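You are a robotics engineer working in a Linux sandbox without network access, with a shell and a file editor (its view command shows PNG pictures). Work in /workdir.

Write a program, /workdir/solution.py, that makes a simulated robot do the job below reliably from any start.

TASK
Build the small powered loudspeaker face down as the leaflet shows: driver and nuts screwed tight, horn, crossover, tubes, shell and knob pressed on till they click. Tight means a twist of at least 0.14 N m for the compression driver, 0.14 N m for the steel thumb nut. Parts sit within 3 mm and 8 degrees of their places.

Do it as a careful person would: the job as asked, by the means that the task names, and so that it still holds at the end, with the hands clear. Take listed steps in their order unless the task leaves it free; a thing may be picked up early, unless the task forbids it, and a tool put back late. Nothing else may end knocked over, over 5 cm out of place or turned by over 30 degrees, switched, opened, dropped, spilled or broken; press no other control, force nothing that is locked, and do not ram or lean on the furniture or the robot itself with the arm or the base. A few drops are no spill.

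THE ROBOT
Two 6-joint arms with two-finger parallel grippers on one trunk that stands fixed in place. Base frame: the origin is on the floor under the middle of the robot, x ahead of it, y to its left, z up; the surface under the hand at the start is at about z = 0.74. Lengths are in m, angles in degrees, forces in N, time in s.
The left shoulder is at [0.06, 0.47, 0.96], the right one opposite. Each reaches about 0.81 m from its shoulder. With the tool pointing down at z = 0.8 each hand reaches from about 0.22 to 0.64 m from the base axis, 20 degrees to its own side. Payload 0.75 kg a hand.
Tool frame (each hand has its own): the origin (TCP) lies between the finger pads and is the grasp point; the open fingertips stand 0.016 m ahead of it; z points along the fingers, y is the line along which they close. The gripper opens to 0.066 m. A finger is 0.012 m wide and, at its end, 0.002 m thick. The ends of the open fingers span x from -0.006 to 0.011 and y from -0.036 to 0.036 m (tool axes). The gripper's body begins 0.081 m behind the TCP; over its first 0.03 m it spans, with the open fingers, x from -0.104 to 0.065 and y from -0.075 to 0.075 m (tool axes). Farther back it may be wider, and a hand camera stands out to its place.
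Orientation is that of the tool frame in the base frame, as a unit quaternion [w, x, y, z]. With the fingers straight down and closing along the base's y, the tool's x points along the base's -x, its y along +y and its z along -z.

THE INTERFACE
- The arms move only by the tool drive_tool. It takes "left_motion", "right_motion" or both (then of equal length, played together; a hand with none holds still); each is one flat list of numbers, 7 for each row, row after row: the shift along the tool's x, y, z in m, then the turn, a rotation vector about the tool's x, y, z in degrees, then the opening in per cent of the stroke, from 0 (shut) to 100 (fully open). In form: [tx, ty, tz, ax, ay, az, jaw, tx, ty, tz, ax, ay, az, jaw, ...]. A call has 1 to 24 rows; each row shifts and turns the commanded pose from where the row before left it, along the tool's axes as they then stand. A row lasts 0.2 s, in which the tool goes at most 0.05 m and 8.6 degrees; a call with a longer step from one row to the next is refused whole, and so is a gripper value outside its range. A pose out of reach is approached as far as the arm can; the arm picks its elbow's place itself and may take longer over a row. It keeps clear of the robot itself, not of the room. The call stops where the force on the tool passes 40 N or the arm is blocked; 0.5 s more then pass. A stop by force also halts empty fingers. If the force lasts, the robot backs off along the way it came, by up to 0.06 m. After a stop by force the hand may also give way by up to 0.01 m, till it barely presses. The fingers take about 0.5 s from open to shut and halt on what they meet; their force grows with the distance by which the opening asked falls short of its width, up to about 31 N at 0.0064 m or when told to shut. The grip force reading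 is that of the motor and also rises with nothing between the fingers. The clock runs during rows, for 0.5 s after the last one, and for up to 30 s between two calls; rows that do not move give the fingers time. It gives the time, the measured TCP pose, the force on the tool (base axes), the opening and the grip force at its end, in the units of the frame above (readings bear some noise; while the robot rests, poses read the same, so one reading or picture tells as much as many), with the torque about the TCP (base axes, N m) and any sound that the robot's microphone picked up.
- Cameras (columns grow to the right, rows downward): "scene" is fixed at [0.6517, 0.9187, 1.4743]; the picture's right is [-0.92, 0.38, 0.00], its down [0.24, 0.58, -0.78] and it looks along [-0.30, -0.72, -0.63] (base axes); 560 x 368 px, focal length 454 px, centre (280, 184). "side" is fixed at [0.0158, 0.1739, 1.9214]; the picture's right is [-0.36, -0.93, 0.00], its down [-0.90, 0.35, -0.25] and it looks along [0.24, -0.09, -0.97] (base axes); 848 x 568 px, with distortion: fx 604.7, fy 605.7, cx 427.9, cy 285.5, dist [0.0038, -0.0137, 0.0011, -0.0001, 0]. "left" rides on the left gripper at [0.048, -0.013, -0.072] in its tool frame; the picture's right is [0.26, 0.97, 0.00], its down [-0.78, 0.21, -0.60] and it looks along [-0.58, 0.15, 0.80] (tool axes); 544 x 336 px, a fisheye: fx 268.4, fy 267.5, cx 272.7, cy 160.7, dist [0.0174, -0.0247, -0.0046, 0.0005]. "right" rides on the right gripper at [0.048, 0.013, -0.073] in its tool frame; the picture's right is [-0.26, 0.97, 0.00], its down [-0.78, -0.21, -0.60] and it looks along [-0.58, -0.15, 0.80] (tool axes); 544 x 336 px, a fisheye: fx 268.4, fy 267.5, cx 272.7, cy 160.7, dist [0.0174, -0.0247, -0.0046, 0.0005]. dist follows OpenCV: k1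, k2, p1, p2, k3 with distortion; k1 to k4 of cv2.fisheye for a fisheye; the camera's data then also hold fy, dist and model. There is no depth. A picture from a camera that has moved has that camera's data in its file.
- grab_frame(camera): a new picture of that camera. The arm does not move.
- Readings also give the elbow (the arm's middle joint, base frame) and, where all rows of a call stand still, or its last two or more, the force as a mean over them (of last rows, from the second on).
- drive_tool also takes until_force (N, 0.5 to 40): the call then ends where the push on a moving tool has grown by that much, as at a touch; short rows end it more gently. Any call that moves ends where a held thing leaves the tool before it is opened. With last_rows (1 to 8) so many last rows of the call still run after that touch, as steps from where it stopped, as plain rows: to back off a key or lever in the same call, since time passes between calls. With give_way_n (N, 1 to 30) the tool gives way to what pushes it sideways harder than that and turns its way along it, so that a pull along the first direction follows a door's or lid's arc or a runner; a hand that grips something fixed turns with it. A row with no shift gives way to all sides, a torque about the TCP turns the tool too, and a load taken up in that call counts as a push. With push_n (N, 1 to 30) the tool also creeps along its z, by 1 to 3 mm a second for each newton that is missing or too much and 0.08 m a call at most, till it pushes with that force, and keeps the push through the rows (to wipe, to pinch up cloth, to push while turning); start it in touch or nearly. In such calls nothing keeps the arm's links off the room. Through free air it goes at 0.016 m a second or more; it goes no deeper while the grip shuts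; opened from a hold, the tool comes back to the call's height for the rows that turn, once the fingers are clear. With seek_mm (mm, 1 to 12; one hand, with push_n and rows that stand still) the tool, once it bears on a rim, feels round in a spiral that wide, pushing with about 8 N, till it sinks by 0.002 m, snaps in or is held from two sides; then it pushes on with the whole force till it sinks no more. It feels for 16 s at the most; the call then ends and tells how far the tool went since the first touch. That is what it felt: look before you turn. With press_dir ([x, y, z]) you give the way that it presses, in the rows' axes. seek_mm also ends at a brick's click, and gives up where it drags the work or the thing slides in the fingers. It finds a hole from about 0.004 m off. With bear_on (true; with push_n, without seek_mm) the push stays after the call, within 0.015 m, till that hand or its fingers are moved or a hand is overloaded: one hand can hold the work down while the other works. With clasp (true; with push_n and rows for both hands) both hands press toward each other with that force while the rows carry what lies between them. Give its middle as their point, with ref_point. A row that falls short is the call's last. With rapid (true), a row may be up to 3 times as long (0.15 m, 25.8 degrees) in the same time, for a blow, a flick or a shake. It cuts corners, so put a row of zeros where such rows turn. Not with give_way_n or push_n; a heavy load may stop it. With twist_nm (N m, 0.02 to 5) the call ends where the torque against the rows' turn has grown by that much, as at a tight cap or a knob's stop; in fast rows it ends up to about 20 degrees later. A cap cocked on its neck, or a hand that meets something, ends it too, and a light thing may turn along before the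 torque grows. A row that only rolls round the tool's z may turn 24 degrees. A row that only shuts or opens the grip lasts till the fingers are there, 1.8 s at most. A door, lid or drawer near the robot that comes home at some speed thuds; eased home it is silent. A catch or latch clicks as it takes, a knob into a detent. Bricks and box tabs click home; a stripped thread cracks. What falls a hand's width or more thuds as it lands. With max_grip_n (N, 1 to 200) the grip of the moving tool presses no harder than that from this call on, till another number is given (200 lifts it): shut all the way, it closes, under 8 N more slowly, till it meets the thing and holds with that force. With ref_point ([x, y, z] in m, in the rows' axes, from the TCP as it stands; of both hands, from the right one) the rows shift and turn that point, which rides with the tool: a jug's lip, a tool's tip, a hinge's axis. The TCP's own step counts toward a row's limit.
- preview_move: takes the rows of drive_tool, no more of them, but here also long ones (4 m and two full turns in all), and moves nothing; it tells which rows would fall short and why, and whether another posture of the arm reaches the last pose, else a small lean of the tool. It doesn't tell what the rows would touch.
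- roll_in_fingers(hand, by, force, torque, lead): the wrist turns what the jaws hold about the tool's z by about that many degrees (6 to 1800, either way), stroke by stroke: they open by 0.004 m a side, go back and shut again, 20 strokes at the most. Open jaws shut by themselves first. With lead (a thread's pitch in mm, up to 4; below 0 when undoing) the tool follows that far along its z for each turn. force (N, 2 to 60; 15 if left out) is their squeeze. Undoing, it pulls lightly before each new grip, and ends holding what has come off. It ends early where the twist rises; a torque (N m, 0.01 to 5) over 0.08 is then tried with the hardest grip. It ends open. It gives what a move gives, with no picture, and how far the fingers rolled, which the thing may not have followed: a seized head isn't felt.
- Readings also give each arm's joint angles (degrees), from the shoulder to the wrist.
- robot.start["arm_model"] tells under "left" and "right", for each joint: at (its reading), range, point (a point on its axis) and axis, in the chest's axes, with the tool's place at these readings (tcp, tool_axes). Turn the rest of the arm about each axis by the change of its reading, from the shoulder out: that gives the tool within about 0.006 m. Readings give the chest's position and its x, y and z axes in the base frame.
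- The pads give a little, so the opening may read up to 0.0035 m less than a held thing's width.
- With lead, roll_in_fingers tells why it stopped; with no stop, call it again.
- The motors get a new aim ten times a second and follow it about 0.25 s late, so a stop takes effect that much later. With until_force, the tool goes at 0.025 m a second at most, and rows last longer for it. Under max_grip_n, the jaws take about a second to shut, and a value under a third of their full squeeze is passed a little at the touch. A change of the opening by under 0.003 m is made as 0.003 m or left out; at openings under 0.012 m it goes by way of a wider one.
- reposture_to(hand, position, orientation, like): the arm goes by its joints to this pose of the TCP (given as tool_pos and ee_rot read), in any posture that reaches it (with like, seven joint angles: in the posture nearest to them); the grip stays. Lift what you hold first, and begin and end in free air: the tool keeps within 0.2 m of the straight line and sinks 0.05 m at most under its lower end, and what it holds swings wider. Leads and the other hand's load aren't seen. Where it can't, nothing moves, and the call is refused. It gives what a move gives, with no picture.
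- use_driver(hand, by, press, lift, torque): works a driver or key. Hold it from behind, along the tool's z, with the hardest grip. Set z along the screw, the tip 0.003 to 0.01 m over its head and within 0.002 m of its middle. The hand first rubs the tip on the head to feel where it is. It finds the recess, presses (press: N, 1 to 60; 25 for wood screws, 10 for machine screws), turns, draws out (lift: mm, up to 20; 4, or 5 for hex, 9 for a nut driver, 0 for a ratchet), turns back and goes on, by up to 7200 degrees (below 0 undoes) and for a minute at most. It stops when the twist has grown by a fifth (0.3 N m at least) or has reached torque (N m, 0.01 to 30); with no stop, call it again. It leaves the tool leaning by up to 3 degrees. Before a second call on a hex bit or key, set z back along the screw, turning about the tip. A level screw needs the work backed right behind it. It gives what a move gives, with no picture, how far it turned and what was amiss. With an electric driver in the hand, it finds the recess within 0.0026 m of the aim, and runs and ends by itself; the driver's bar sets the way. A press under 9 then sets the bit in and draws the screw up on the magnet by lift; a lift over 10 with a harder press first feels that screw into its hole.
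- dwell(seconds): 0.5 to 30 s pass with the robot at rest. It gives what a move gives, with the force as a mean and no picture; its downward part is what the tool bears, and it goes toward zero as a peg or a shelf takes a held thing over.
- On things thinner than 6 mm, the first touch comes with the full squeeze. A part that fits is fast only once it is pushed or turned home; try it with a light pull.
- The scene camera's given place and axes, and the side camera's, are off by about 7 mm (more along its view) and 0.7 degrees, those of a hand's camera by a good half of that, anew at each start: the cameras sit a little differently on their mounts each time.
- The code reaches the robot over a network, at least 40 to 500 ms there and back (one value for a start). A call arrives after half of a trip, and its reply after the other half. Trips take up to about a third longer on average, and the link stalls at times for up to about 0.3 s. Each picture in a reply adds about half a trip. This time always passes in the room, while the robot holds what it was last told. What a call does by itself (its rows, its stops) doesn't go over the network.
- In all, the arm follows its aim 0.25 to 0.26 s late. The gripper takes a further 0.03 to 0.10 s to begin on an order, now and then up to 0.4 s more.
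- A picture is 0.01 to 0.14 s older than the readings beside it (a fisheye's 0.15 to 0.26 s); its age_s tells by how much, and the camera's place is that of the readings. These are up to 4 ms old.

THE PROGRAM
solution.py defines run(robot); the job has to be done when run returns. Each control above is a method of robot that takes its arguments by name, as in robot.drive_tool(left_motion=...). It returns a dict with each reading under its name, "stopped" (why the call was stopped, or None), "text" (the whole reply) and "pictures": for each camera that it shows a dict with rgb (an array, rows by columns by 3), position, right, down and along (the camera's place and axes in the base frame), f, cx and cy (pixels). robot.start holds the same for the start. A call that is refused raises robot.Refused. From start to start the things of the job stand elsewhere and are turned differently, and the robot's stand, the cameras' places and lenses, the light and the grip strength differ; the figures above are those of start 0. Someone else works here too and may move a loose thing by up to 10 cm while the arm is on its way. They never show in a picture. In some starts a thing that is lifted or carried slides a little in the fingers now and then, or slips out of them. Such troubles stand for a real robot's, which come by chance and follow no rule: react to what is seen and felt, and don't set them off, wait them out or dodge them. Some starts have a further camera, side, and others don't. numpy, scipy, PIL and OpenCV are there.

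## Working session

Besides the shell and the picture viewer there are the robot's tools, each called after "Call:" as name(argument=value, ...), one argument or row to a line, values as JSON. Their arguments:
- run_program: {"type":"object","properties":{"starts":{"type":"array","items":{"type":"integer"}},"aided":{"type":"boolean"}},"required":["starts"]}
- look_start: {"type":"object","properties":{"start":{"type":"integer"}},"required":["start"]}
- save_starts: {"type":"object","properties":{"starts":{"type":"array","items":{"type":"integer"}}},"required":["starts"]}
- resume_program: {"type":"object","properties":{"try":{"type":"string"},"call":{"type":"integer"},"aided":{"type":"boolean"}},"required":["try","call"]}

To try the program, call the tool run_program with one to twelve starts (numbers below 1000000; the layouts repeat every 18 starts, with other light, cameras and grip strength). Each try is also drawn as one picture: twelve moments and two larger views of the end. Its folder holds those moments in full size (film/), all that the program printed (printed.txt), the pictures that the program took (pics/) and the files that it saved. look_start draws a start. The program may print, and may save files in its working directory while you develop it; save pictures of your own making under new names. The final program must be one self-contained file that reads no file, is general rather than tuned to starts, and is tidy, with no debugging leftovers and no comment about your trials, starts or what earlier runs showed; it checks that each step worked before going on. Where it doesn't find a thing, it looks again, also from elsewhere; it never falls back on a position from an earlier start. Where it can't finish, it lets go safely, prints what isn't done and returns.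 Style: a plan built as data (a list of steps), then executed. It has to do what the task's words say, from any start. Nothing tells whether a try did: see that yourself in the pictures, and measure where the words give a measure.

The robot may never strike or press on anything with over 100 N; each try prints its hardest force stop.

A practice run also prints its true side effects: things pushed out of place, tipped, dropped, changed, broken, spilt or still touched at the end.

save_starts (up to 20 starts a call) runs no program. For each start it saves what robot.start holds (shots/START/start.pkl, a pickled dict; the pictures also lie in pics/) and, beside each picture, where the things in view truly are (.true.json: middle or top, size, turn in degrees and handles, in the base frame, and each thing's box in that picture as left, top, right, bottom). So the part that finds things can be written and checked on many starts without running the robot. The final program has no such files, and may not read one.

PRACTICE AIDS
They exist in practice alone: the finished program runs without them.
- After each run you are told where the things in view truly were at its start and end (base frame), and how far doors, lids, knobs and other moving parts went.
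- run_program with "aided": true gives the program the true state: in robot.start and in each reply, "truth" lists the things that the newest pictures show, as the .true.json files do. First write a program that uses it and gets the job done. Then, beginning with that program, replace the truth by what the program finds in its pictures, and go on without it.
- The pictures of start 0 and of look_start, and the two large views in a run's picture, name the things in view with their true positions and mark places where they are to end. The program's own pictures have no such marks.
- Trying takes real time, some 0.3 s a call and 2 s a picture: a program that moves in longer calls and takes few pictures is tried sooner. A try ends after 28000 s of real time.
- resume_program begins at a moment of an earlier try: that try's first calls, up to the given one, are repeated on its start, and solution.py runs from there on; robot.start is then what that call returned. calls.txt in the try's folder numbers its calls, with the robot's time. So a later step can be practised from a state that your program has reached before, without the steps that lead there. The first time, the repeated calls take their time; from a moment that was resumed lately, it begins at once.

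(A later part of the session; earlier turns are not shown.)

```bash
cd /workdir/src; cat d_vision.py e_kinematics.py f_belief.py
```

```text
# ---------------------------------------------------------------- pictures

class Picture:
    """One picture with its lens and the camera pose that came with it."""

    def __init__(self, data):
        self.rgb = np.asarray(data["rgb"], np.float32)
        self.smooth = cv2.GaussianBlur(self.rgb, (0, 0), 0.6)
        self.height, self.width = self.rgb.shape[:2]
        self.focal = np.array([data["f"], data.get("fy", data["f"])])
        self.centre = np.array([data["cx"], data["cy"]]) - 0.5
        self.fisheye = data.get("model") == "fisheye"
        self.dist = np.r_[data.get("dist", np.zeros(5))]
        u, _, vt = np.linalg.svd(np.c_[data["right"], data["down"], data["along"]])
        self.read = pose(data["position"], u @ vt)
        self.pose = self.read
        self.usable = np.ones((self.height, self.width), np.uint8)
        if self.fisheye:
            rows, columns = np.indices(self.usable.shape)
            self.usable[np.hypot(columns - self.centre[0], rows - self.centre[1]) > 0.5 * self.width - 4] = 0
        self.usable[:2] = self.usable[-2:] = self.usable[:, :2] = self.usable[:, -2:] = 0

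    def bend(self, r):
        """Distorted radius of the angle (fisheye) or tangent (other lenses) r."""
        k, s = self.dist, r * r
        return r * (1 + s * (k[0] + s * (k[1] + (s * (k[2] + s * k[3]) if self.fisheye else 0))))

    def project(self, points):
        """Pixels of points in the camera frame; far outside the picture for those behind it."""
        side = np.maximum(np.hypot(points[..., 0], points[..., 1]), 1e-9)
        angle = np.arctan2(side, points[..., 2])
        limit = 1.3 if self.fisheye else 0.9
        radius = self.bend(np.minimum(angle, limit) if self.fisheye else np.tan(np.minimum(angle, limit)))
        radius = radius + np.maximum(angle - limit, 0)
        return points[..., :2] * (radius / side)[..., None] * self.focal + self.centre

    def rays(self, pixels):
        flat = (np.asarray(pixels, float) - self.centre) / self.focal
        radius = np.maximum(np.linalg.norm(flat, axis=-1), 1e-9)
        r = np.minimum(radius, 1.3)
        for _ in range(5):
            r = np.minimum(r * radius / self.bend(r), 1.3)
        angle = r if self.fisheye else np.arctan(r)
        return np.concatenate([flat * (np.sin(angle) / radius)[..., None], np.cos(angle)[..., None]], -1)

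    def sample(self, image, pixels, how=cv2.INTER_LINEAR):
        grid = np.asarray(pixels, np.float32)
        if grid.size == 0:
            return np.zeros(grid.shape[:-1] + image.shape[2:], image.dtype)
        flat = grid.reshape(-1, 2)
        flat = np.pad(flat, ((0, -len(flat) % 512), (0, 0))).reshape(-1, 512, 2)
        values = cv2.remap(image, flat, None, how, borderMode=cv2.BORDER_CONSTANT)
        return values.reshape(-1, *image.shape[2:])[:grid.size // 2].reshape(grid.shape[:-1] + image.shape[2:])

    def sees(self, pixels):
        return self.sample(self.usable, pixels, cv2.INTER_NEAREST) > 0


def cast_all(bodies, rays):
    """First hits of camera rays on bodies, which are pairs of a shape and its pose in the camera frame."""
    depth, material, face = np.full(len(rays), np.inf), np.zeros(len(rays), int), np.zeros(len(rays), int)
    for shape, place in bodies:
        t, m, f = shape.cast(inverse(place)[:3, 3], rays @ place[:3, :3])
        nearer = t < depth
        depth[nearer], material[nearer], face[nearer] = t[nearer], m[nearer], f[nearer]
    return depth, material, face


class Edges:
    """The edges of one body that a picture should show, and the picture's edges found across them."""

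    def __init__(self, picture, shape, place, others=(), spacing=3.0, backdrop="table"):
        self.picture, self.place = picture, place
        eye = inverse(place)[:3, 3]
        near = np.linalg.norm(np.clip(eye, shape.corners.min(0), shape.corners.max(0)) - eye)
        points, directions = shape.outline(eye, spacing * max(near, 0.07) / picture.focal[0])
        seen = apply(place, points)
        pixels = picture.project(seen)
        tangent = picture.project(seen + 1e-4 * directions @ place[:3, :3].T) - pixels
        distance = np.linalg.norm(seen, axis=1)
        keep = picture.sees(pixels) & (np.linalg.norm(tangent, axis=1) > 0.3e-4 * picture.focal[0] / distance)
        points, seen, pixels, distance = points[keep], seen[keep], pixels[keep], distance[keep]
        normal = unit(tangent[keep]) @ np.array([[0.0, 1.0], [-1.0, 0.0]])
        rays = np.vstack([unit(seen), picture.rays(pixels - 0.7 * normal), picture.rays(pixels + 0.7 * normal)])
        depth, material, face = (a.reshape(3, -1) for a in cast_all([(shape, place), *others], rays))
        material = np.where(np.isfinite(depth), material, MATERIALS.index(backdrop))
        alike = material[1] == material[2]
        with np.errstate(invalid="ignore"):
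            gap = np.abs(depth[1] - depth[2]) > 4 * MM
        keep = (depth[0] > distance - 0.6 * MM) & (~alike | (face[1] != face[2]))
        keep &= np.isfinite(depth[1:]).any(0) & (depth[1:].min(0) > distance - 6 * MM)
        self.points, self.seen, self.pixels, self.normal = points[keep], seen[keep], pixels[keep], normal[keep]
        self.material, self.distance = material[1:, keep], distance[keep]
        change = PALETTE[self.material[1]] - PALETTE[self.material[0]]
        self.signed = np.linalg.norm(np.nan_to_num(change), axis=1) > 50
        self.change = unit(np.nan_to_num(change))
        self.weight = np.where(self.signed, 1.0, np.where(alike[keep], np.where(gap[keep], 0.3, 0.2), 0.7))
        slopes = [(picture.project(self.seen + 1e-5 * axis) - self.pixels) / 1e-5 for axis in np.eye(3)]
        by_shift = np.stack([(s * self.normal).sum(1) for s in slopes], 1) @ place[:3, :3]
        self.jacobian = np.c_[by_shift, np.cross(self.points, by_shift)]

    def __len__(self):
        return len(self.points)

    def rate(self, slope, level):
        """How much a colour slope across each edge looks like that edge, from 0 to 1."""
        size = np.linalg.norm(slope, axis=-1)
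        along = np.maximum(np.einsum("n...c,nc->n...", slope, self.change), 0)
        signed = self.signed.reshape((-1,) + (1,) * (size.ndim - 1))
        strength = np.where(signed, along * along / np.maximum(size, 1e-6), size) / (2.5 + 0.03 * level)
        return strength ** 2 / (1 + strength ** 2), size

    def search(self, reach):
        """Finds the likeliest edges within reach pixels along each normal."""
        steps = np.arange(-reach - 2, reach + 3.0)
        line = self.pixels[:, None] + steps[None, :, None] * self.normal[:, None]
        tangent = (self.normal @ np.array([[0.0, -1.0], [1.0, 0.0]]))[:, None]
        profile = sum(self.picture.sample(self.picture.smooth, line + k * tangent) for k in (-1, 0, 1)) / 3
        usable = self.picture.sees(line)
        score, size = self.rate((profile[:, 2:] - profile[:, :-2]) / 2, profile[:, 1:-1].mean(-1))
        before, here, after = size[:, :-2], size[:, 1:-1], size[:, 2:]
        peak = (here >= before) & (here > after) & usable[:, :-4] & usable[:, 4:]
        fine = steps[2:-2] + np.where(peak, 0.5 * (before - after) / np.minimum(before - 2 * here + after, -1e-6), 0)
        score = np.where(peak, score[:, 1:-1], 0)
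        best = np.argsort(-score, axis=1)[:, :4]
        self.offsets, self.scores = np.take_along_axis(fine, best, 1), np.take_along_axis(score, best, 1)
        return self

    def match(self, moved, blur):
        """Offsets still to go and their weights, when the edges have moved so far along their normals."""
        miss = self.offsets - moved[:, None]
        share = self.scores * np.exp(-0.5 * (miss / blur) ** 2)
        total = share.sum(1)
        return (share * miss).sum(1) / np.maximum(total, 1e-9), self.weight * total / (total + 0.15)

    def support(self, blur=1.0):
        """Share of the expected edges that the picture shows."""
        if not len(self):
            return 0.0
        found = (self.scores * np.exp(-0.5 * (self.offsets / blur) ** 2)).max(1)
        return float(found @ self.weight / self.weight.sum())


class Fit:
    """Fits values with a normal prior to pictures.

    scene_of(values) lists views; a view is (picture, bodies to fit, other bodies, backdrop).
    """

    def __init__(self, scene_of, cov, spacing=4.0):
        self.scene_of, self.root, self.spacing = scene_of, np.linalg.cholesky(cov), spacing
        self.x = np.zeros(len(cov))
        base = [inverse(p) for p in self.places(self.x)]
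        self.trust = np.ones(len(base))
        self.chain = np.array([[small_step(b @ p) for b, p in zip(base, self.places(1e-3 * axis))]
                               for axis in np.eye(len(cov))]) / 1e-3

    def places(self, x):
        return [place for view in self.scene_of(self.root @ x) for _, place in view[1]]

    def expected(self, spacing):
        return [Edges(picture, *body, [*bodies[:i], *bodies[i + 1:], *others], spacing, backdrop)
                for picture, bodies, others, backdrop in self.scene_of(self.root @ self.x)
                for i, body in enumerate(bodies)]

    def slopes(self, edges):
        return [e.jacobian @ self.chain[:, i].T for i, e in enumerate(edges)]

    def shift(self, edges, shifts):
        """Starts afresh from the likeliest values that move each body's edges by its shift in pixels."""
        information, pull = np.eye(len(self.x)), np.zeros(len(self.x))
        for e, slope, shift in zip(edges, self.slopes(edges), shifts):
            information += slope.T @ slope / max(len(e), 1)
            pull += slope.T @ (e.normal @ shift) / max(len(e), 1)
        self.x = np.linalg.solve(information, pull)

    def settle(self):
        """Refines the values, first by a coarse search if they are vague; false if too little is in view."""
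        edges = self.expected(2 * self.spacing)
        slope = np.vstack(self.slopes(edges))
        if sum(e.weight.sum() for e in edges) < 3:
            return False
        doubt = np.sqrt(np.square(slope).sum(1).mean())
        if doubt > 3:
            results = []
            for shift, _ in best_shifts([e for e in edges if len(e)], int(min(3.5 * doubt, 45)), 2 + (doubt > 6), 2):
                self.shift(edges, [shift] * len(edges))
                results.append((self.refine((int(min(doubt + 3, 12)), 5, 3)).support(), self.x, self.edges))
            _, self.x, self.edges = max(results, key=lambda result: result[0])
        else:
            self.refine((7, 3) if doubt > 1.2 else (4,))
        self.trust[:] = [np.clip(5 * e.support() - 0.75, 0, 1) for e in self.edges]
        self.refine((2,))
        return True

    def support(self):
        return sum(e.support() * e.weight.sum() for e in self.edges) / max(self.weight(), 1e-6)

    def weight(self):
        return sum(e.weight.sum() for e in self.edges)

    def refine(self, reaches):
        for reach in reaches:
            self.edges = [e.search(reach) for e in self.expected(self.spacing * (1.5 if reach > 5 else 1))]
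            slopes, step = self.slopes(self.edges), np.zeros(len(self.x))
            for blur in np.geomspace(max(0.6 * reach, 0.8), max(0.2 * reach, 0.6), 8):
                information, pull = np.eye(len(step)), -(self.x + step)
                for e, slope, trust in zip(self.edges, slopes, self.trust):
                    miss, weight = e.match(slope @ step, blur)
                    weight = trust * weight / (1.5 * max(blur, 1.0)) ** 2 / (1 + e.weight.sum() / 120)
                    information += slope.T @ (slope * weight[:, None])
                    pull += slope.T @ (weight * miss)
                step += np.linalg.solve(information, pull)
            self.x = self.x + step
        for e, slope in zip(self.edges, slopes):
            e.offsets = e.offsets - (slope @ step)[:, None]
        self.values, self.cov = self.root @ self.x, self.root @ np.linalg.inv(information) @ self.root.T
        return self


def small_step(a):
    return np.r_[a[:3, 3], (a[2, 1] - a[1, 2]) / 2, (a[0, 2] - a[2, 0]) / 2, (a[1, 0] - a[0, 1]) / 2]


def best_shifts(edges, reach, stride=2, count=3):
    """Shifts in pixels, best first, that lay the expected edges on those of the picture, with their scores."""
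    picture = edges[0].picture
    blurred = cv2.GaussianBlur(picture.rgb, (0, 0), 0.6 * stride)
    gradient = [cv2.Sobel(blurred, cv2.CV_32F, *order, ksize=1) * 0.5 * picture.usable[..., None]
                for order in ((1, 0), (0, 1))]
    steps = np.arange(-(reach // stride), reach // stride + 1) * stride
    shifts = np.stack(np.meshgrid(steps, steps), -1)
    total = np.zeros(shifts.shape[:2])
    for e in edges:
        where = e.pixels[:, None, None] + shifts
        slope = sum(picture.sample(g, where) * e.normal[:, k, None, None, None].astype(np.float32)
                    for k, g in enumerate(gradient))
        score, _ = e.rate(0.7 * slope, picture.sample(blurred.mean(-1), where))
        total += np.tensordot(e.weight, score, 1)
    total /= max(sum(e.weight.sum() for e in edges), 1e-6)
    peaks = np.argwhere(total >= cv2.dilate(total, np.ones((3, 3))))
    peaks = sorted(peaks, key=lambda p: -total[p[0], p[1]])[:count]
    return [(shifts[r, c].astype(float), float(total[r, c])) for r, c in peaks]


# ---------------------------------------------------------------- kinematics

DOWN = np.diag([-1.0, 1.0, -1.0])
TURNING = (0, 1, 3, 4, 5, 6)
REACH = 0.597


class Kinematics:
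    """Six joints: base, shoulder, elbow, forearm roll, wrist and tool roll, in radians, alike for both arms."""

    def __init__(self, model, chest):
        points, at = np.array(model["point"]), np.radians(model["at"])
        self.shoulder = points[1] + chest
        self.signs = np.array([1, 1, 1, 1, 1, 1.0])
        self.signs[[0, 3, 5]] = np.sign(model["axis"][0][2])
        upper = points[3] - points[1]
        self.upper, self.fore = norm(upper), norm(points[5] - points[3])
        self.hand = norm(model["tcp"] - points[5])
        self.crook = np.arcsin(upper @ about("z", np.degrees(at[0] * self.signs[0]))[:, 0] / self.upper) - at[1]
        self.limits = np.sort(np.radians(model["range"])[list(TURNING)] * self.signs[:, None], 1)

    def chain(self, q):
        """The tool's pose, and a point and the axis of each joint."""
        links = ((0, 0, 0), self.upper * np.array([np.sin(self.crook), 0, np.cos(self.crook)]), (0, 0, self.fore),
                 (0, 0, 0), (0, 0, self.hand), (0, 0, 0))
        rotation, position, points, axes = np.eye(3), self.shoulder, [], []
        for angle, axis, link in zip(q, np.eye(3)[[2, 1, 1, 2, 1, 2]], links):
            points.append(position)
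            axes.append(rotation @ axis)
            rotation = rotation @ turn(axis * angle)
            position = position + rotation @ link
        return pose(position, rotation), np.array(points), np.array(axes)

    def forward(self, q):
        return self.chain(q)[0]

    def weight(self, q, load=0.0):
        """Torque of gravity on each joint, with a load in kg at the TCP."""
        tool, points, axes = self.chain(q)
        masses = np.array([0.8, 0.75, 0.8, load])
        centres = np.array([(points[1] + points[2]) / 2, (points[2] + points[4]) / 2,
                            0.55 * points[4] + 0.45 * tool[:3, 3], tool[:3, 3]])
        borne = masses * (np.arange(6)[:, None] <= (1, 2, 4, 5))
        arms = borne @ centres - borne.sum(1)[:, None] * points
        return 9.81 * (axes[:, 1] * arms[:, 0] - axes[:, 0] * arms[:, 1])

    def wrist(self, tool):
        """From the shoulder to the wrist."""
        return tool[..., :3, 3] - self.hand * tool[..., :3, 2] - self.shoulder

    def stretch(self, tool):
        return np.linalg.norm(self.wrist(tool), axis=-1)

    def within(self, tool):
        """The pose, drawn level toward the shoulder as far as it is out of reach."""
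        x, y, z = self.wrist(tool)
        spare = min(np.sqrt(REACH ** 2 - z * z) / np.hypot(x, y) - 1, 0)
        return pose((spare * x, spare * y, 0)) @ tool

    def solve(self, tool):
        """Joint angles with the elbow up and the forearm rolled least; a far pose gives a straight arm."""
        x, y, z = np.moveaxis(self.wrist(tool), -1, 0)
        base = np.arctan2(y, x)
        cosine = (x * x + y * y + z * z - self.upper ** 2 - self.fore ** 2) / (2 * self.upper * self.fore)
        bend = np.arccos(np.clip(cosine, -1, 1))
        lean = np.arctan2(np.hypot(x, y), z) - np.arctan2(self.fore * np.sin(bend), self.upper + self.fore * np.cos(bend))
        across = np.stack([-np.sin(base), np.cos(base), 0 * base], -1)
        along = np.stack([np.cos(base) * np.sin(lean + bend), np.sin(base) * np.sin(lean + bend), np.cos(lean + bend)], -1)
        rest = np.stack([np.cross(across, along), across, along], -2) @ tool[..., :3, :3]
        side = np.where(rest[..., 0, 2] >= 0, 1.0, -1.0)
        return np.stack([base, lean - self.crook, bend + self.crook,
                         np.arctan2(side * rest[..., 1, 2], side * rest[..., 0, 2]),
                         side * np.arccos(np.clip(rest[..., 2, 2], -1, 1)),
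                         np.arctan2(side * rest[..., 2, 1], -side * rest[..., 2, 0])], -1)

    def strain(self, tool):
        """How awkward tool poses are; infinite where they are out of reach or near a limit or a singular posture."""
        q, stretch = self.solve(tool), self.stretch(tool)
        margin = np.degrees(np.minimum(q - self.limits[:, 0], self.limits[:, 1] - q).min(-1))
        twist, bend = np.degrees(np.abs(q[..., 3])), np.degrees(q[..., 4])
        lean = np.degrees(np.arccos(np.clip(-tool[..., 2, 2], -1, 1)))
        cost = (np.maximum(stretch - 0.55, 0) / 0.025) ** 2 + (lean / 30) ** 2 + (twist / 45) ** 2
        cost = cost + (np.maximum(30 - bend, 0) / 15) ** 2 + (np.maximum(20 - margin, 0) / 12) ** 2
        wrist = self.wrist(tool)
        ahead = (wrist[..., 0] > 0.03) & (np.hypot(wrist[..., 0], wrist[..., 1]) > 0.13)
        return np.where(ahead & (stretch < REACH) & (margin > 7) & (twist < 80) & (bend > 10), cost, np.inf)


def tool_of(reply, hand):
    w, x, y, z = reply[hand + "_ee_rot"]
    return pose(reply[hand + "_tool_pos"], Rotation.from_quat([x, y, z, w]).as_matrix())


# ---------------------------------------------------------------- belief

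TABLE = 0.74


def spread_of(shift, degrees):
    return np.r_[np.broadcast_to(shift, 3) * MM, np.radians(np.broadcast_to(degrees, 3))]


class Belief:
    """One normal distribution over the errors of both arms and of the poses of all things."""

    def __init__(self):
        self.mean, self.cov, self.prior = np.zeros(0), np.zeros((0, 0)), np.zeros(0)

    def state(self):
        return self.mean.copy(), self.cov.copy()

    def restore(self, state):
        self.mean, self.cov = (array.copy() for array in state)

    def relax(self):
        """Takes back some of the doubt that there was at first."""
        self.cov = 0.95 * self.cov + 0.05 * np.diag(self.prior ** 2)

    def add(self, spread):
        slot = np.arange(len(spread)) + len(self.mean)
        self.mean, self.cov = np.pad(self.mean, (0, len(slot))), np.pad(self.cov, (0, len(slot)))
        self.prior = np.r_[self.prior, spread]
        self.loosen(slot, spread)
        return slot

    def loosen(self, slot, spread, keep=1.0):
        self.mean[slot] *= keep
        self.cov[slot] *= keep
        self.cov[:, slot] *= keep
        self.cov[slot, slot] += np.square(spread) + 1e-12

    def revise(self, slot, step, cov):
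        """Takes over a better estimate of some values, and what follows from it for the others."""
        before = self.cov[np.ix_(slot, slot)]
        gain = np.linalg.solve(before, self.cov[slot]).T
        self.mean = self.mean + gain @ step
        self.cov = self.cov + gain @ (cov - before) @ gain.T
        self.cov = (self.cov + self.cov.T) / 2 + 1e-14 * np.eye(len(self.mean))


class Thing:
    """A part that rests on the table or rides on a hand or on another part."""

    def __init__(self, belief, kind, handling):
        self.belief, self.kind, self.handling = belief, kind, handling
        self.slot = belief.add(spread_of((10, 10, 0), (0, 0, 4)))
        self.put(None, np.eye(4), np.zeros(6))

    @property
    def shape(self):
        return SHAPES[self.kind]

    def put(self, parent, anchor, spread, pivot=None):
        """Starts a new estimate of its pose in the parent's frame; it may be off by turns about the pivot."""
        self.parent, self.anchor, self.pivot = parent, anchor, anchor[:3, 3] if pivot is None else np.array(pivot)
        self.belief.loosen(self.slot, spread, keep=0.0)

    def local(self, values=None):
        step = (self.belief.mean if values is None else values)[self.slot]
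        rotation = turn(step[3:])
        return pose(step[:3] + self.pivot - rotation @ self.pivot, rotation) @ self.anchor

    def pose(self, values=None):
        return self.parent.pose(values) @ self.local(values) if self.parent else self.local(values)

    def slots(self):
        return [*self.slot, *(self.parent.slots() if self.parent else ())]

    def root(self):
        return self.parent.root() if isinstance(self.parent, Thing) else self

    def loosen(self, shift, degrees):
        self.belief.loosen(self.slot, spread_of(shift, degrees))

    def may_slide(self, shift, degrees):
        self.loosen((shift, shift, 0), (0, 0, degrees))
```

```bash
cd /workdir/src; cat g_arm.py h_eyes.py i_room.py
```

```text
# ---------------------------------------------------------------- arms

STROKE = 0.066
SOFTNESS = np.radians([0.17, 0.168, 0.168, 0.6, 0.6, 0.0])
FRICTION = np.radians([0.24, 0.09, 0.06, 0.12, 0.05, 0.2])
LOAD_FRICTION = np.radians([0.0, 0.088, 0.1, 0.1, 0.1, 0.0])
SLACK = np.radians([0.07, 0.07, 0.07, 0.15, 0.15, 0.25])
MOST_ROWS = 24


class Trouble(Exception):
    """A step did not go as it should."""


class Arm:
    """One arm: where it truly is by its readings and their estimated errors, and how to get it somewhere."""

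    def __init__(self, robot, belief, hand):
        start = robot.start
        self.robot, self.belief, self.hand = robot, belief, hand
        self.kinematics = Kinematics(start["arm_model"][hand], np.array(start["chest position"]))
        self.mount = inverse(tool_of(start, hand)) @ Picture(start["pictures"][hand]).read
        self.offsets = belief.add(np.radians([0.9, 0.9, 1.2, 2.5, 2.2, 3.2]))
        self.sag = belief.add(np.radians([0.03, 0.06]))
        self.stand = belief.add(spread_of(2.0, (0.25, 0.25, 0.01)))
        self.reach = belief.add(np.array([0.3, 0.3, 1.5]) * MM)
        self.slack = belief.add(SLACK)
        self.seat = belief.add(spread_of(3.0, 0.3))
        self.side = np.sign(self.kinematics.shoulder[1])
        self.held, self.load, self.width, self.jaw, self.pushing = None, 0.0, 0.0, 100.0, 0.0
        self.picture, self.clicks = None, 0
        self.q = self.kinematics.solve(tool_of(start, hand))
        self.way = np.zeros(6)
        self.note(start)

    def note(self, reply):
        q = self.kinematics.solve(tool_of(reply, self.hand))
        moved = np.degrees(np.abs(q - self.q)).max()
        keep = np.exp(-moved / 12) * (0.85 if moved > 0.15 else 1.0)
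        self.belief.loosen(self.slack, SLACK * np.sqrt(1 - keep ** 2), keep)
        self.q, self.opening, self.reply = q, reply[self.hand + "_grip_width"], reply
        self.torque = self.kinematics.weight(q, self.load)

    def slots(self):
        return [*self.offsets, *self.sag, *self.stand, *self.reach, *self.slack]

    def frames(self, values, torque):
        """Joint errors, and the errors before the shoulder and after the last joint."""
        errors = values[self.offsets] + values[self.slack]
        errors[1:3] += values[self.sag] * torque[1:3]
        shoulder = self.kinematics.shoulder
        return errors, pose(shoulder) @ nudge(values[self.stand]) @ pose(-shoulder), pose(values[self.reach])

    def pose(self, values=None, q=None):
        errors, before, after = self.frames(self.belief.mean if values is None else values, self.torque)
        return before @ self.kinematics.forward((self.q if q is None else q) + errors) @ after

    def camera_seat(self, values=None):
        step = (self.belief.mean if values is None else values)[self.seat]
        return pose(step[:3]) @ self.mount @ pose(rotation=turn(step[3:]))

    def camera(self, values=None):
        return self.pose(values) @ self.camera_seat(values)

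    def joints_for(self, tool):
        """What the joints read when the tool is truly there."""
        torque = self.kinematics.weight(self.kinematics.solve(tool), self.load)
        errors, before, after = self.frames(self.belief.mean, torque)
        return self.kinematics.solve(inverse(before) @ tool @ inverse(after)) - errors

    def lead(self, q, way):
        """How far the command is ahead of joints that move this way."""
        torque = self.kinematics.weight(q, self.load)
        return way * (FRICTION + LOAD_FRICTION * np.abs(torque)) - SOFTNESS * torque

    def call(self, control, **arguments):
        reply = getattr(self.robot, control)(**arguments)
        self.note(reply)
        self.clicks += any("heard" in line and "snap" in line for line in reply["text"].splitlines())
        return reply

    def hold(self, thing, load=0.0):
        self.held, self.load, self.width = thing, load, self.opening

    def has_lost(self):
        return self.held is not None and self.opening < 0.4 * self.width

    def drive(self, rows, **options):
        return self.call("drive_tool", **{self.hand + "_motion": [float(v) for row in rows for v in row]}, **options)

    def follow(self, path, rest=0, **options):
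        """Leads the joint readings along a path, with the command ahead by the joints' sag and friction."""
        rows, way, last = [], np.zeros(6), self.q
        command = self.kinematics.forward(self.q + self.lead(self.q, self.way))
        for q in path:
            going = np.abs(q - last) > np.radians(0.06)
            way, last = np.where(going, np.sign(q - last), way), np.where(going, q, last)
            step = inverse(command) @ self.kinematics.forward(q + self.lead(q, way))
            rows += split_step(step, self.jaw)
            command = command @ step
        rows += [[0] * 6 + [self.jaw]] * rest
        self.way = way
        for first in range(0, len(rows), MOST_ROWS):
            reply = self.drive(rows[first:first + MOST_ROWS], **options)
            if reply["stopped"]:
                break
        return reply

    def path_to(self, tool, start, stride, degrees=7.0):
        """Joint path on which the wrist goes straight and the tool turns about the vertical as far as it can."""
        kinematics, goal = self.kinematics, self.joints_for(tool)
        a, b = kinematics.forward(start), kinematics.forward(goal)
        change = b[:3, :3] @ a[:3, :3].T
        tilt = rotvec(about("z", -yaw_of(change)) @ change)
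        wrists = [p[:3, 3] - kinematics.hand * p[:3, 2] for p in (a, b)]
        rolled = np.degrees(goal[0] - start[0] - goal[5] + start[5] - goal[3] * np.cos(goal[4])
                            + start[3] * np.cos(start[4]))
        yaw = rolled + wrap(yaw_of(change) - rolled)
        count = int(np.ceil(1.25 * max(norm(b[:3, 3] - a[:3, 3]) / stride,
                                       np.hypot(yaw, np.degrees(norm(tilt))) / degrees, 0.1)))
        path = []
        for share in np.arange(1, count + 1) / count:
            share = 0.5 * share + 0.25 * (1 - np.cos(np.pi * share))
            rotation = about("z", share * yaw) @ turn(share * tilt) @ a[:3, :3]
            wrist = wrists[0] + share * (wrists[1] - wrists[0])
            q = kinematics.solve(pose(wrist + kinematics.hand * rotation[:, 2], rotation))
            expected = start[5] + share * (goal[5] - start[5])
            q[5] = expected + np.radians(wrap(np.degrees(q[5] - expected)))
            path.append(q)
        return path

    def move(self, *tools, stride=0.04, rest=0, **options):
        path = [self.q]
        for tool in tools:
            path += self.path_to(tool, path[-1], stride)
        return self.follow(path[1:], rest, **options)

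    def miss(self, tool):
        """Distance and angle from the tool to a pose."""
        step = step_of(inverse(self.pose()) @ tool)
        return norm(step[:3]), float(np.degrees(norm(step[3:])))

    def settle(self, tool, within=0.8 * MM, tries=3):
        for _ in range(tries):
            distance, angle = self.miss(tool)
            if distance < within and angle < 0.7:
                break
            self.move(tool, stride=0.01, rest=1)

    def aim_jaws(self, opening):
        self.jaw = float(np.clip(100 * opening / STROKE, 0, 100))

    def still(self, rows, **options):
        return self.drive([[0] * 6 + [self.jaw]] * rows, **options)

    def grip(self, opening, force=200):
        self.aim_jaws(opening)
        return self.still(1, max_grip_n=force)

    def roll(self, degrees, pace, rest=0, **options):
        """Turns the last joint alone, by pace degrees a row; gives the reply and how far it went."""
        count, before = min(int(abs(degrees) / pace) + 1, MOST_ROWS - rest), self.q[5]
        rows = [[0] * 5 + [np.clip(degrees / count, -pace, pace), self.jaw]] * count
        reply = self.drive(rows + [[0] * 6 + [self.jaw]] * rest, **options)
        return reply, float(np.degrees(self.q[5] - before))

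    def bear_down(self, force):
        """Adds to the downward push by leading the command as far as the soft joints give to that force."""
        kinematics = self.kinematics
        give = SOFTNESS * (kinematics.weight(self.q, force / 9.81) - kinematics.weight(self.q))
        step = step_of(inverse(kinematics.forward(self.q)) @ kinematics.forward(self.q + give))
        rows = [[*share * step[:3], *np.degrees(share * step[3:]), self.jaw] for share in (0.4, 0.35, 0.25, 0, 0)]
        reply = self.drive(rows)
        self.pushing = 0.0 if reply["stopped"] else self.pushing + force
        return reply

    def ease(self):
        if self.pushing:
            self.bear_down(-self.pushing)

    def press(self, force, rows=4, **options):
        """Creeps straight down till the tool pushes with this force."""
        here, lower = (self.kinematics.forward(self.joints_for(lifted(self.pose(), -depth))) for depth in (0, 0.01))
        down = unit((inverse(here) @ lower)[:3, 3])
        return self.still(rows, push_n=force, press_dir=down.tolist(), **options)


def split_step(step, jaw):
    """Rows short enough for the robot that make up a step of the tool."""
    spin = rotvec(step[:3, :3])
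    count = int(max(norm(step[:3, 3]) / 0.049, np.degrees(norm(spin)) / 8.5)) + 1
    return [[*(turn(-spin * i / count) @ step[:3, 3] / count), *np.degrees(spin / count), jaw] for i in range(count)]
# ---------------------------------------------------------------- looking

POOR_MATCH, GOOD_MATCH = 0.33, 0.5
CREEP_IN_HAND, CREEP_ON_TABLE = ((0.5, 0.1, 0.5), (0.2, 0.8, 0.2)), ((0.1, 0.1, 0), (0, 0, 0.05))


class HandPicture(Picture):
    """A picture of a hand camera, with the arm's reading and the edges that things should show in it."""

    def __init__(self, arm, reply):
        super().__init__(reply["pictures"][arm.hand])
        self.arm, self.reading, self.fingers, self.seen = arm, arm.reply, [], {}

    @property
    def fresh(self):
        return self.reading is self.arm.reply

    def shows(self, thing, alone=False):
        """Share of the edges of a thing and of the parts on it that are there; -1 if too few are in view."""
        edges = [e for t, e in self.seen.items() if thing is (t if alone else t.root())]
        weight = sum(e.weight.sum() for e in edges)
        return sum(e.support() * e.weight.sum() for e in edges) / weight if weight > 8 else -1.0


class Eyes:
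    """Takes pictures with the hand cameras and fits the belief to them."""

    def __init__(self, robot, belief, things):
        self.robot, self.belief, self.things = robot, belief, things

    def snap(self, arm, reply=None):
        """The hand camera's picture in a reply, or a new one."""
        arm.picture = HandPicture(arm, reply or self.robot.grab_frame(camera=arm.hand))
        return arm.picture

    @staticmethod
    def fingers(arm, values=None):
        tool = inverse(arm.camera_seat(values))
        apart = pose((0, arm.opening / 2, 0))
        return [(FINGER, tool @ apart), (FINGER, tool @ MIRROR @ apart)]

    def in_view(self, arm, picture):
        camera = inverse(arm.camera())
        return [t for t in self.things if picture.sees(picture.project(apply(camera @ t.pose(), t.shape.corners))).any()]

    def fitter(self, arm, picture, group, others=(), looser=np.zeros(6)):
        """A fit of a group of things, or of the fingers if it is empty, and the values that it works on."""
        slot = np.unique([*arm.seat, *(i for thing in group for i in (*thing.slots(), *arm.slots()))])
        cov = self.belief.cov[np.ix_(slot, slot)]
        if group:
            own = np.searchsorted(slot, group[0].root().slot)
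            cov[own, own] += looser ** 2
        camera = inverse(arm.camera())
        hiding = [(t.shape, camera @ t.pose()) for t in others] + (self.fingers(arm) if group else [])

        def scene_of(step):
            values = self.belief.mean.copy()
            values[slot] += step
            view = inverse(arm.camera(values))
            bodies = [(t.shape, view @ t.pose(values)) for t in group] or self.fingers(arm, values)
            return [(picture, bodies, hiding, "table")]

        return slot, Fit(scene_of, cov)

    def find_seat(self, arm, picture):
        """Finds from the fingers how the camera sits on the hand."""
        slot, fit = self.fitter(arm, picture, [])
        results = []
        for offset in np.vstack([np.zeros(3), 4 * MM * np.eye(3), -4 * MM * np.eye(3)]):
            fit.x = np.linalg.solve(fit.root, np.r_[offset, 0, 0, 0])
            results.append((fit.refine((20, 10, 4, 2)).support(), fit.values, fit.cov))
        self.belief.revise(slot, *max(results, key=lambda result: result[0])[1:])

    def match(self, arm, picture, group, others, insist):
        """Fits a rigid group of things; if told to insist, also further off than they were thought to be."""
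        slot, fit = self.fitter(arm, picture, group, others)
        if not fit.settle():
            return {}
        if insist and fit.support() < GOOD_MATCH and fit.weight() > 15:
            root = group[0].root()
            looser = spread_of(4, 8) if root.parent else spread_of((9, 9, 0), (0, 0, 5))
            _, wider = self.fitter(arm, picture, group, others, looser)
            if wider.settle() and wider.support() > max(POOR_MATCH, fit.support()) + 0.1:
                self.belief.loosen(root.slot, looser)
                fit = wider
        if fit.support() > POOR_MATCH:
            self.belief.revise(slot, fit.values, fit.cov)
        return {thing: edges for thing, edges in zip(group, fit.edges) if edges.weight.sum() > 5}

    def absorb(self, arm, picture):
        """Fits the belief to a picture."""
        things, eye, groups, seen = self.in_view(arm, picture), arm.camera()[:3, 3], {}, {}
        for thing in things:
            groups.setdefault(thing.root(), []).append(thing)
        distance = {root: np.linalg.norm(apply(root.pose(), root.shape.corners) - eye, axis=1).min() for root in groups}
        size = {root: root.shape.size / distance[root] for root in groups}
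        for rank, root in enumerate(sorted(groups, key=lambda root: (root is not arm.held, -size[root]))):
            if rank < 2 or distance[root] < 0.3 or rank < 6 and distance[root] < 0.45:
                root.loosen(*(CREEP_IN_HAND if root is arm.held else CREEP_ON_TABLE))
                others = [thing for thing in things if thing.root() is not root]
                seen.update(self.match(arm, picture, groups[root], others, distance[root] < 0.25))
        picture.pose, picture.fingers, picture.seen = arm.camera(), self.fingers(arm), seen
        return picture

    def look(self, arm):
        return self.absorb(arm, self.snap(arm))

    def review(self, pictures):
        """Fits the belief to earlier pictures."""
        for picture in pictures:
            now = picture.arm.reply
            picture.arm.note(picture.reading)
            self.absorb(picture.arm, picture)
            picture.arm.note(now)
# ---------------------------------------------------------------- room

CELL = 2 * MM
CORNER, CELLS = np.array([-0.1, -0.9]), (560, 900)
STAND_FRONT, STAND_TOP, TALL = 0.18, 0.833, 0.99
HAND_BODY = Shape().box("finger", -19.5, 0, 169, 150, -140, -81).cone("finger", 0, 0, 45, -240, -140)
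HAND_CAMERA = Shape().box("finger", 0, 0, 30, 30, -30, 1)


def cells_of(points):
    index = np.rint((points[..., :2] - CORNER) / CELL).astype(int)
    return np.clip(index[..., 0], 0, CELLS[0] - 1), np.clip(index[..., 1], 0, CELLS[1] - 1)


def disc(radius):
    return cv2.getStructuringElement(cv2.MORPH_ELLIPSE, (2 * round(radius / CELL) + 1,) * 2)


def hand_cloud(arm, opening):
    """Points on the hand in the tool frame."""
    finger = FINGER.skin(4 * MM) + (0, opening / 2, 0)
    body = HAND_BODY.skin(10 * MM)
    body = body[(body[:, 2] > -0.082) | (np.hypot(body[:, 0], body[:, 1]) > 0.04)]
    return np.vstack([finger, finger * (1, -1, 1), body, apply(arm.mount, HAND_CAMERA.skin(6 * MM))])


class Relief:
    """Heights of things over the table, seen from above."""

    def __init__(self, bodies, ground=None):
        self.heights = np.full(CELLS, TABLE, np.float32) if ground is None else ground.copy()
        for shape, place in bodies:
            points = apply(place, shape.skin(1.9 * MM))
            np.maximum.at(self.heights, cells_of(points), points[:, 2].astype(np.float32))
        self.grown = {}

    def clearance(self, places, cloud, margin):
        """Least height of a cloud of points, at each of the places, over all within the margin beside it."""
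        if margin not in self.grown:
            self.grown[margin] = cv2.dilate(self.heights, disc(margin))
        places = np.reshape(places, (-1, 4, 4))
        result = np.zeros(len(places))
        for first in range(0, len(places), 64):
            points = apply_all(places[first:first + 64], cloud)
            result[first:first + 64] = (points[..., 2] - self.grown[margin][cells_of(points)]).min(1)
        return result

    def crowding(self, places, cloud):
        """A cost for coming near things; infinite for touching them."""
        places = np.reshape(places, (-1, 4, 4))
        cost, near = np.zeros(len(places)), np.arange(len(places))
        for margin, price in ((12 * MM, 1.0), (8 * MM, 3.0), (4 * MM, np.inf)):
            near = near[self.clearance(places[near], cloud, margin) < 2.5 * MM]
            cost[near] = price
        return cost


class Room:
    """Where the table top is, and how high all is that is no part of the job."""

    def __init__(self, things):
        self.things = things
        self.top, self.ground = np.zeros(CELLS, bool), np.full(CELLS, TALL, np.float32)

    def furnish(self, top, heights):
        self.top, self.ground = top, heights.astype(np.float32)
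        self.ground[:round((STAND_FRONT - CORNER[0]) / CELL)] = STAND_TOP

    def relief(self, but=None, ghosts=()):
        """The relief without one thing, and with bodies that are yet to come."""
        return Relief([*((t.shape, t.pose()) for t in self.things if but not in (t, t.root())), *ghosts], self.ground)

    def free(self, relief):
        """Distance of each cell from all that is not bare table."""
        bare = self.top & (cv2.dilate(relief.heights, disc(CELL)) < TABLE + MM)
        return cv2.distanceTransform(bare.astype(np.uint8), cv2.DIST_L2, 5) * CELL
```

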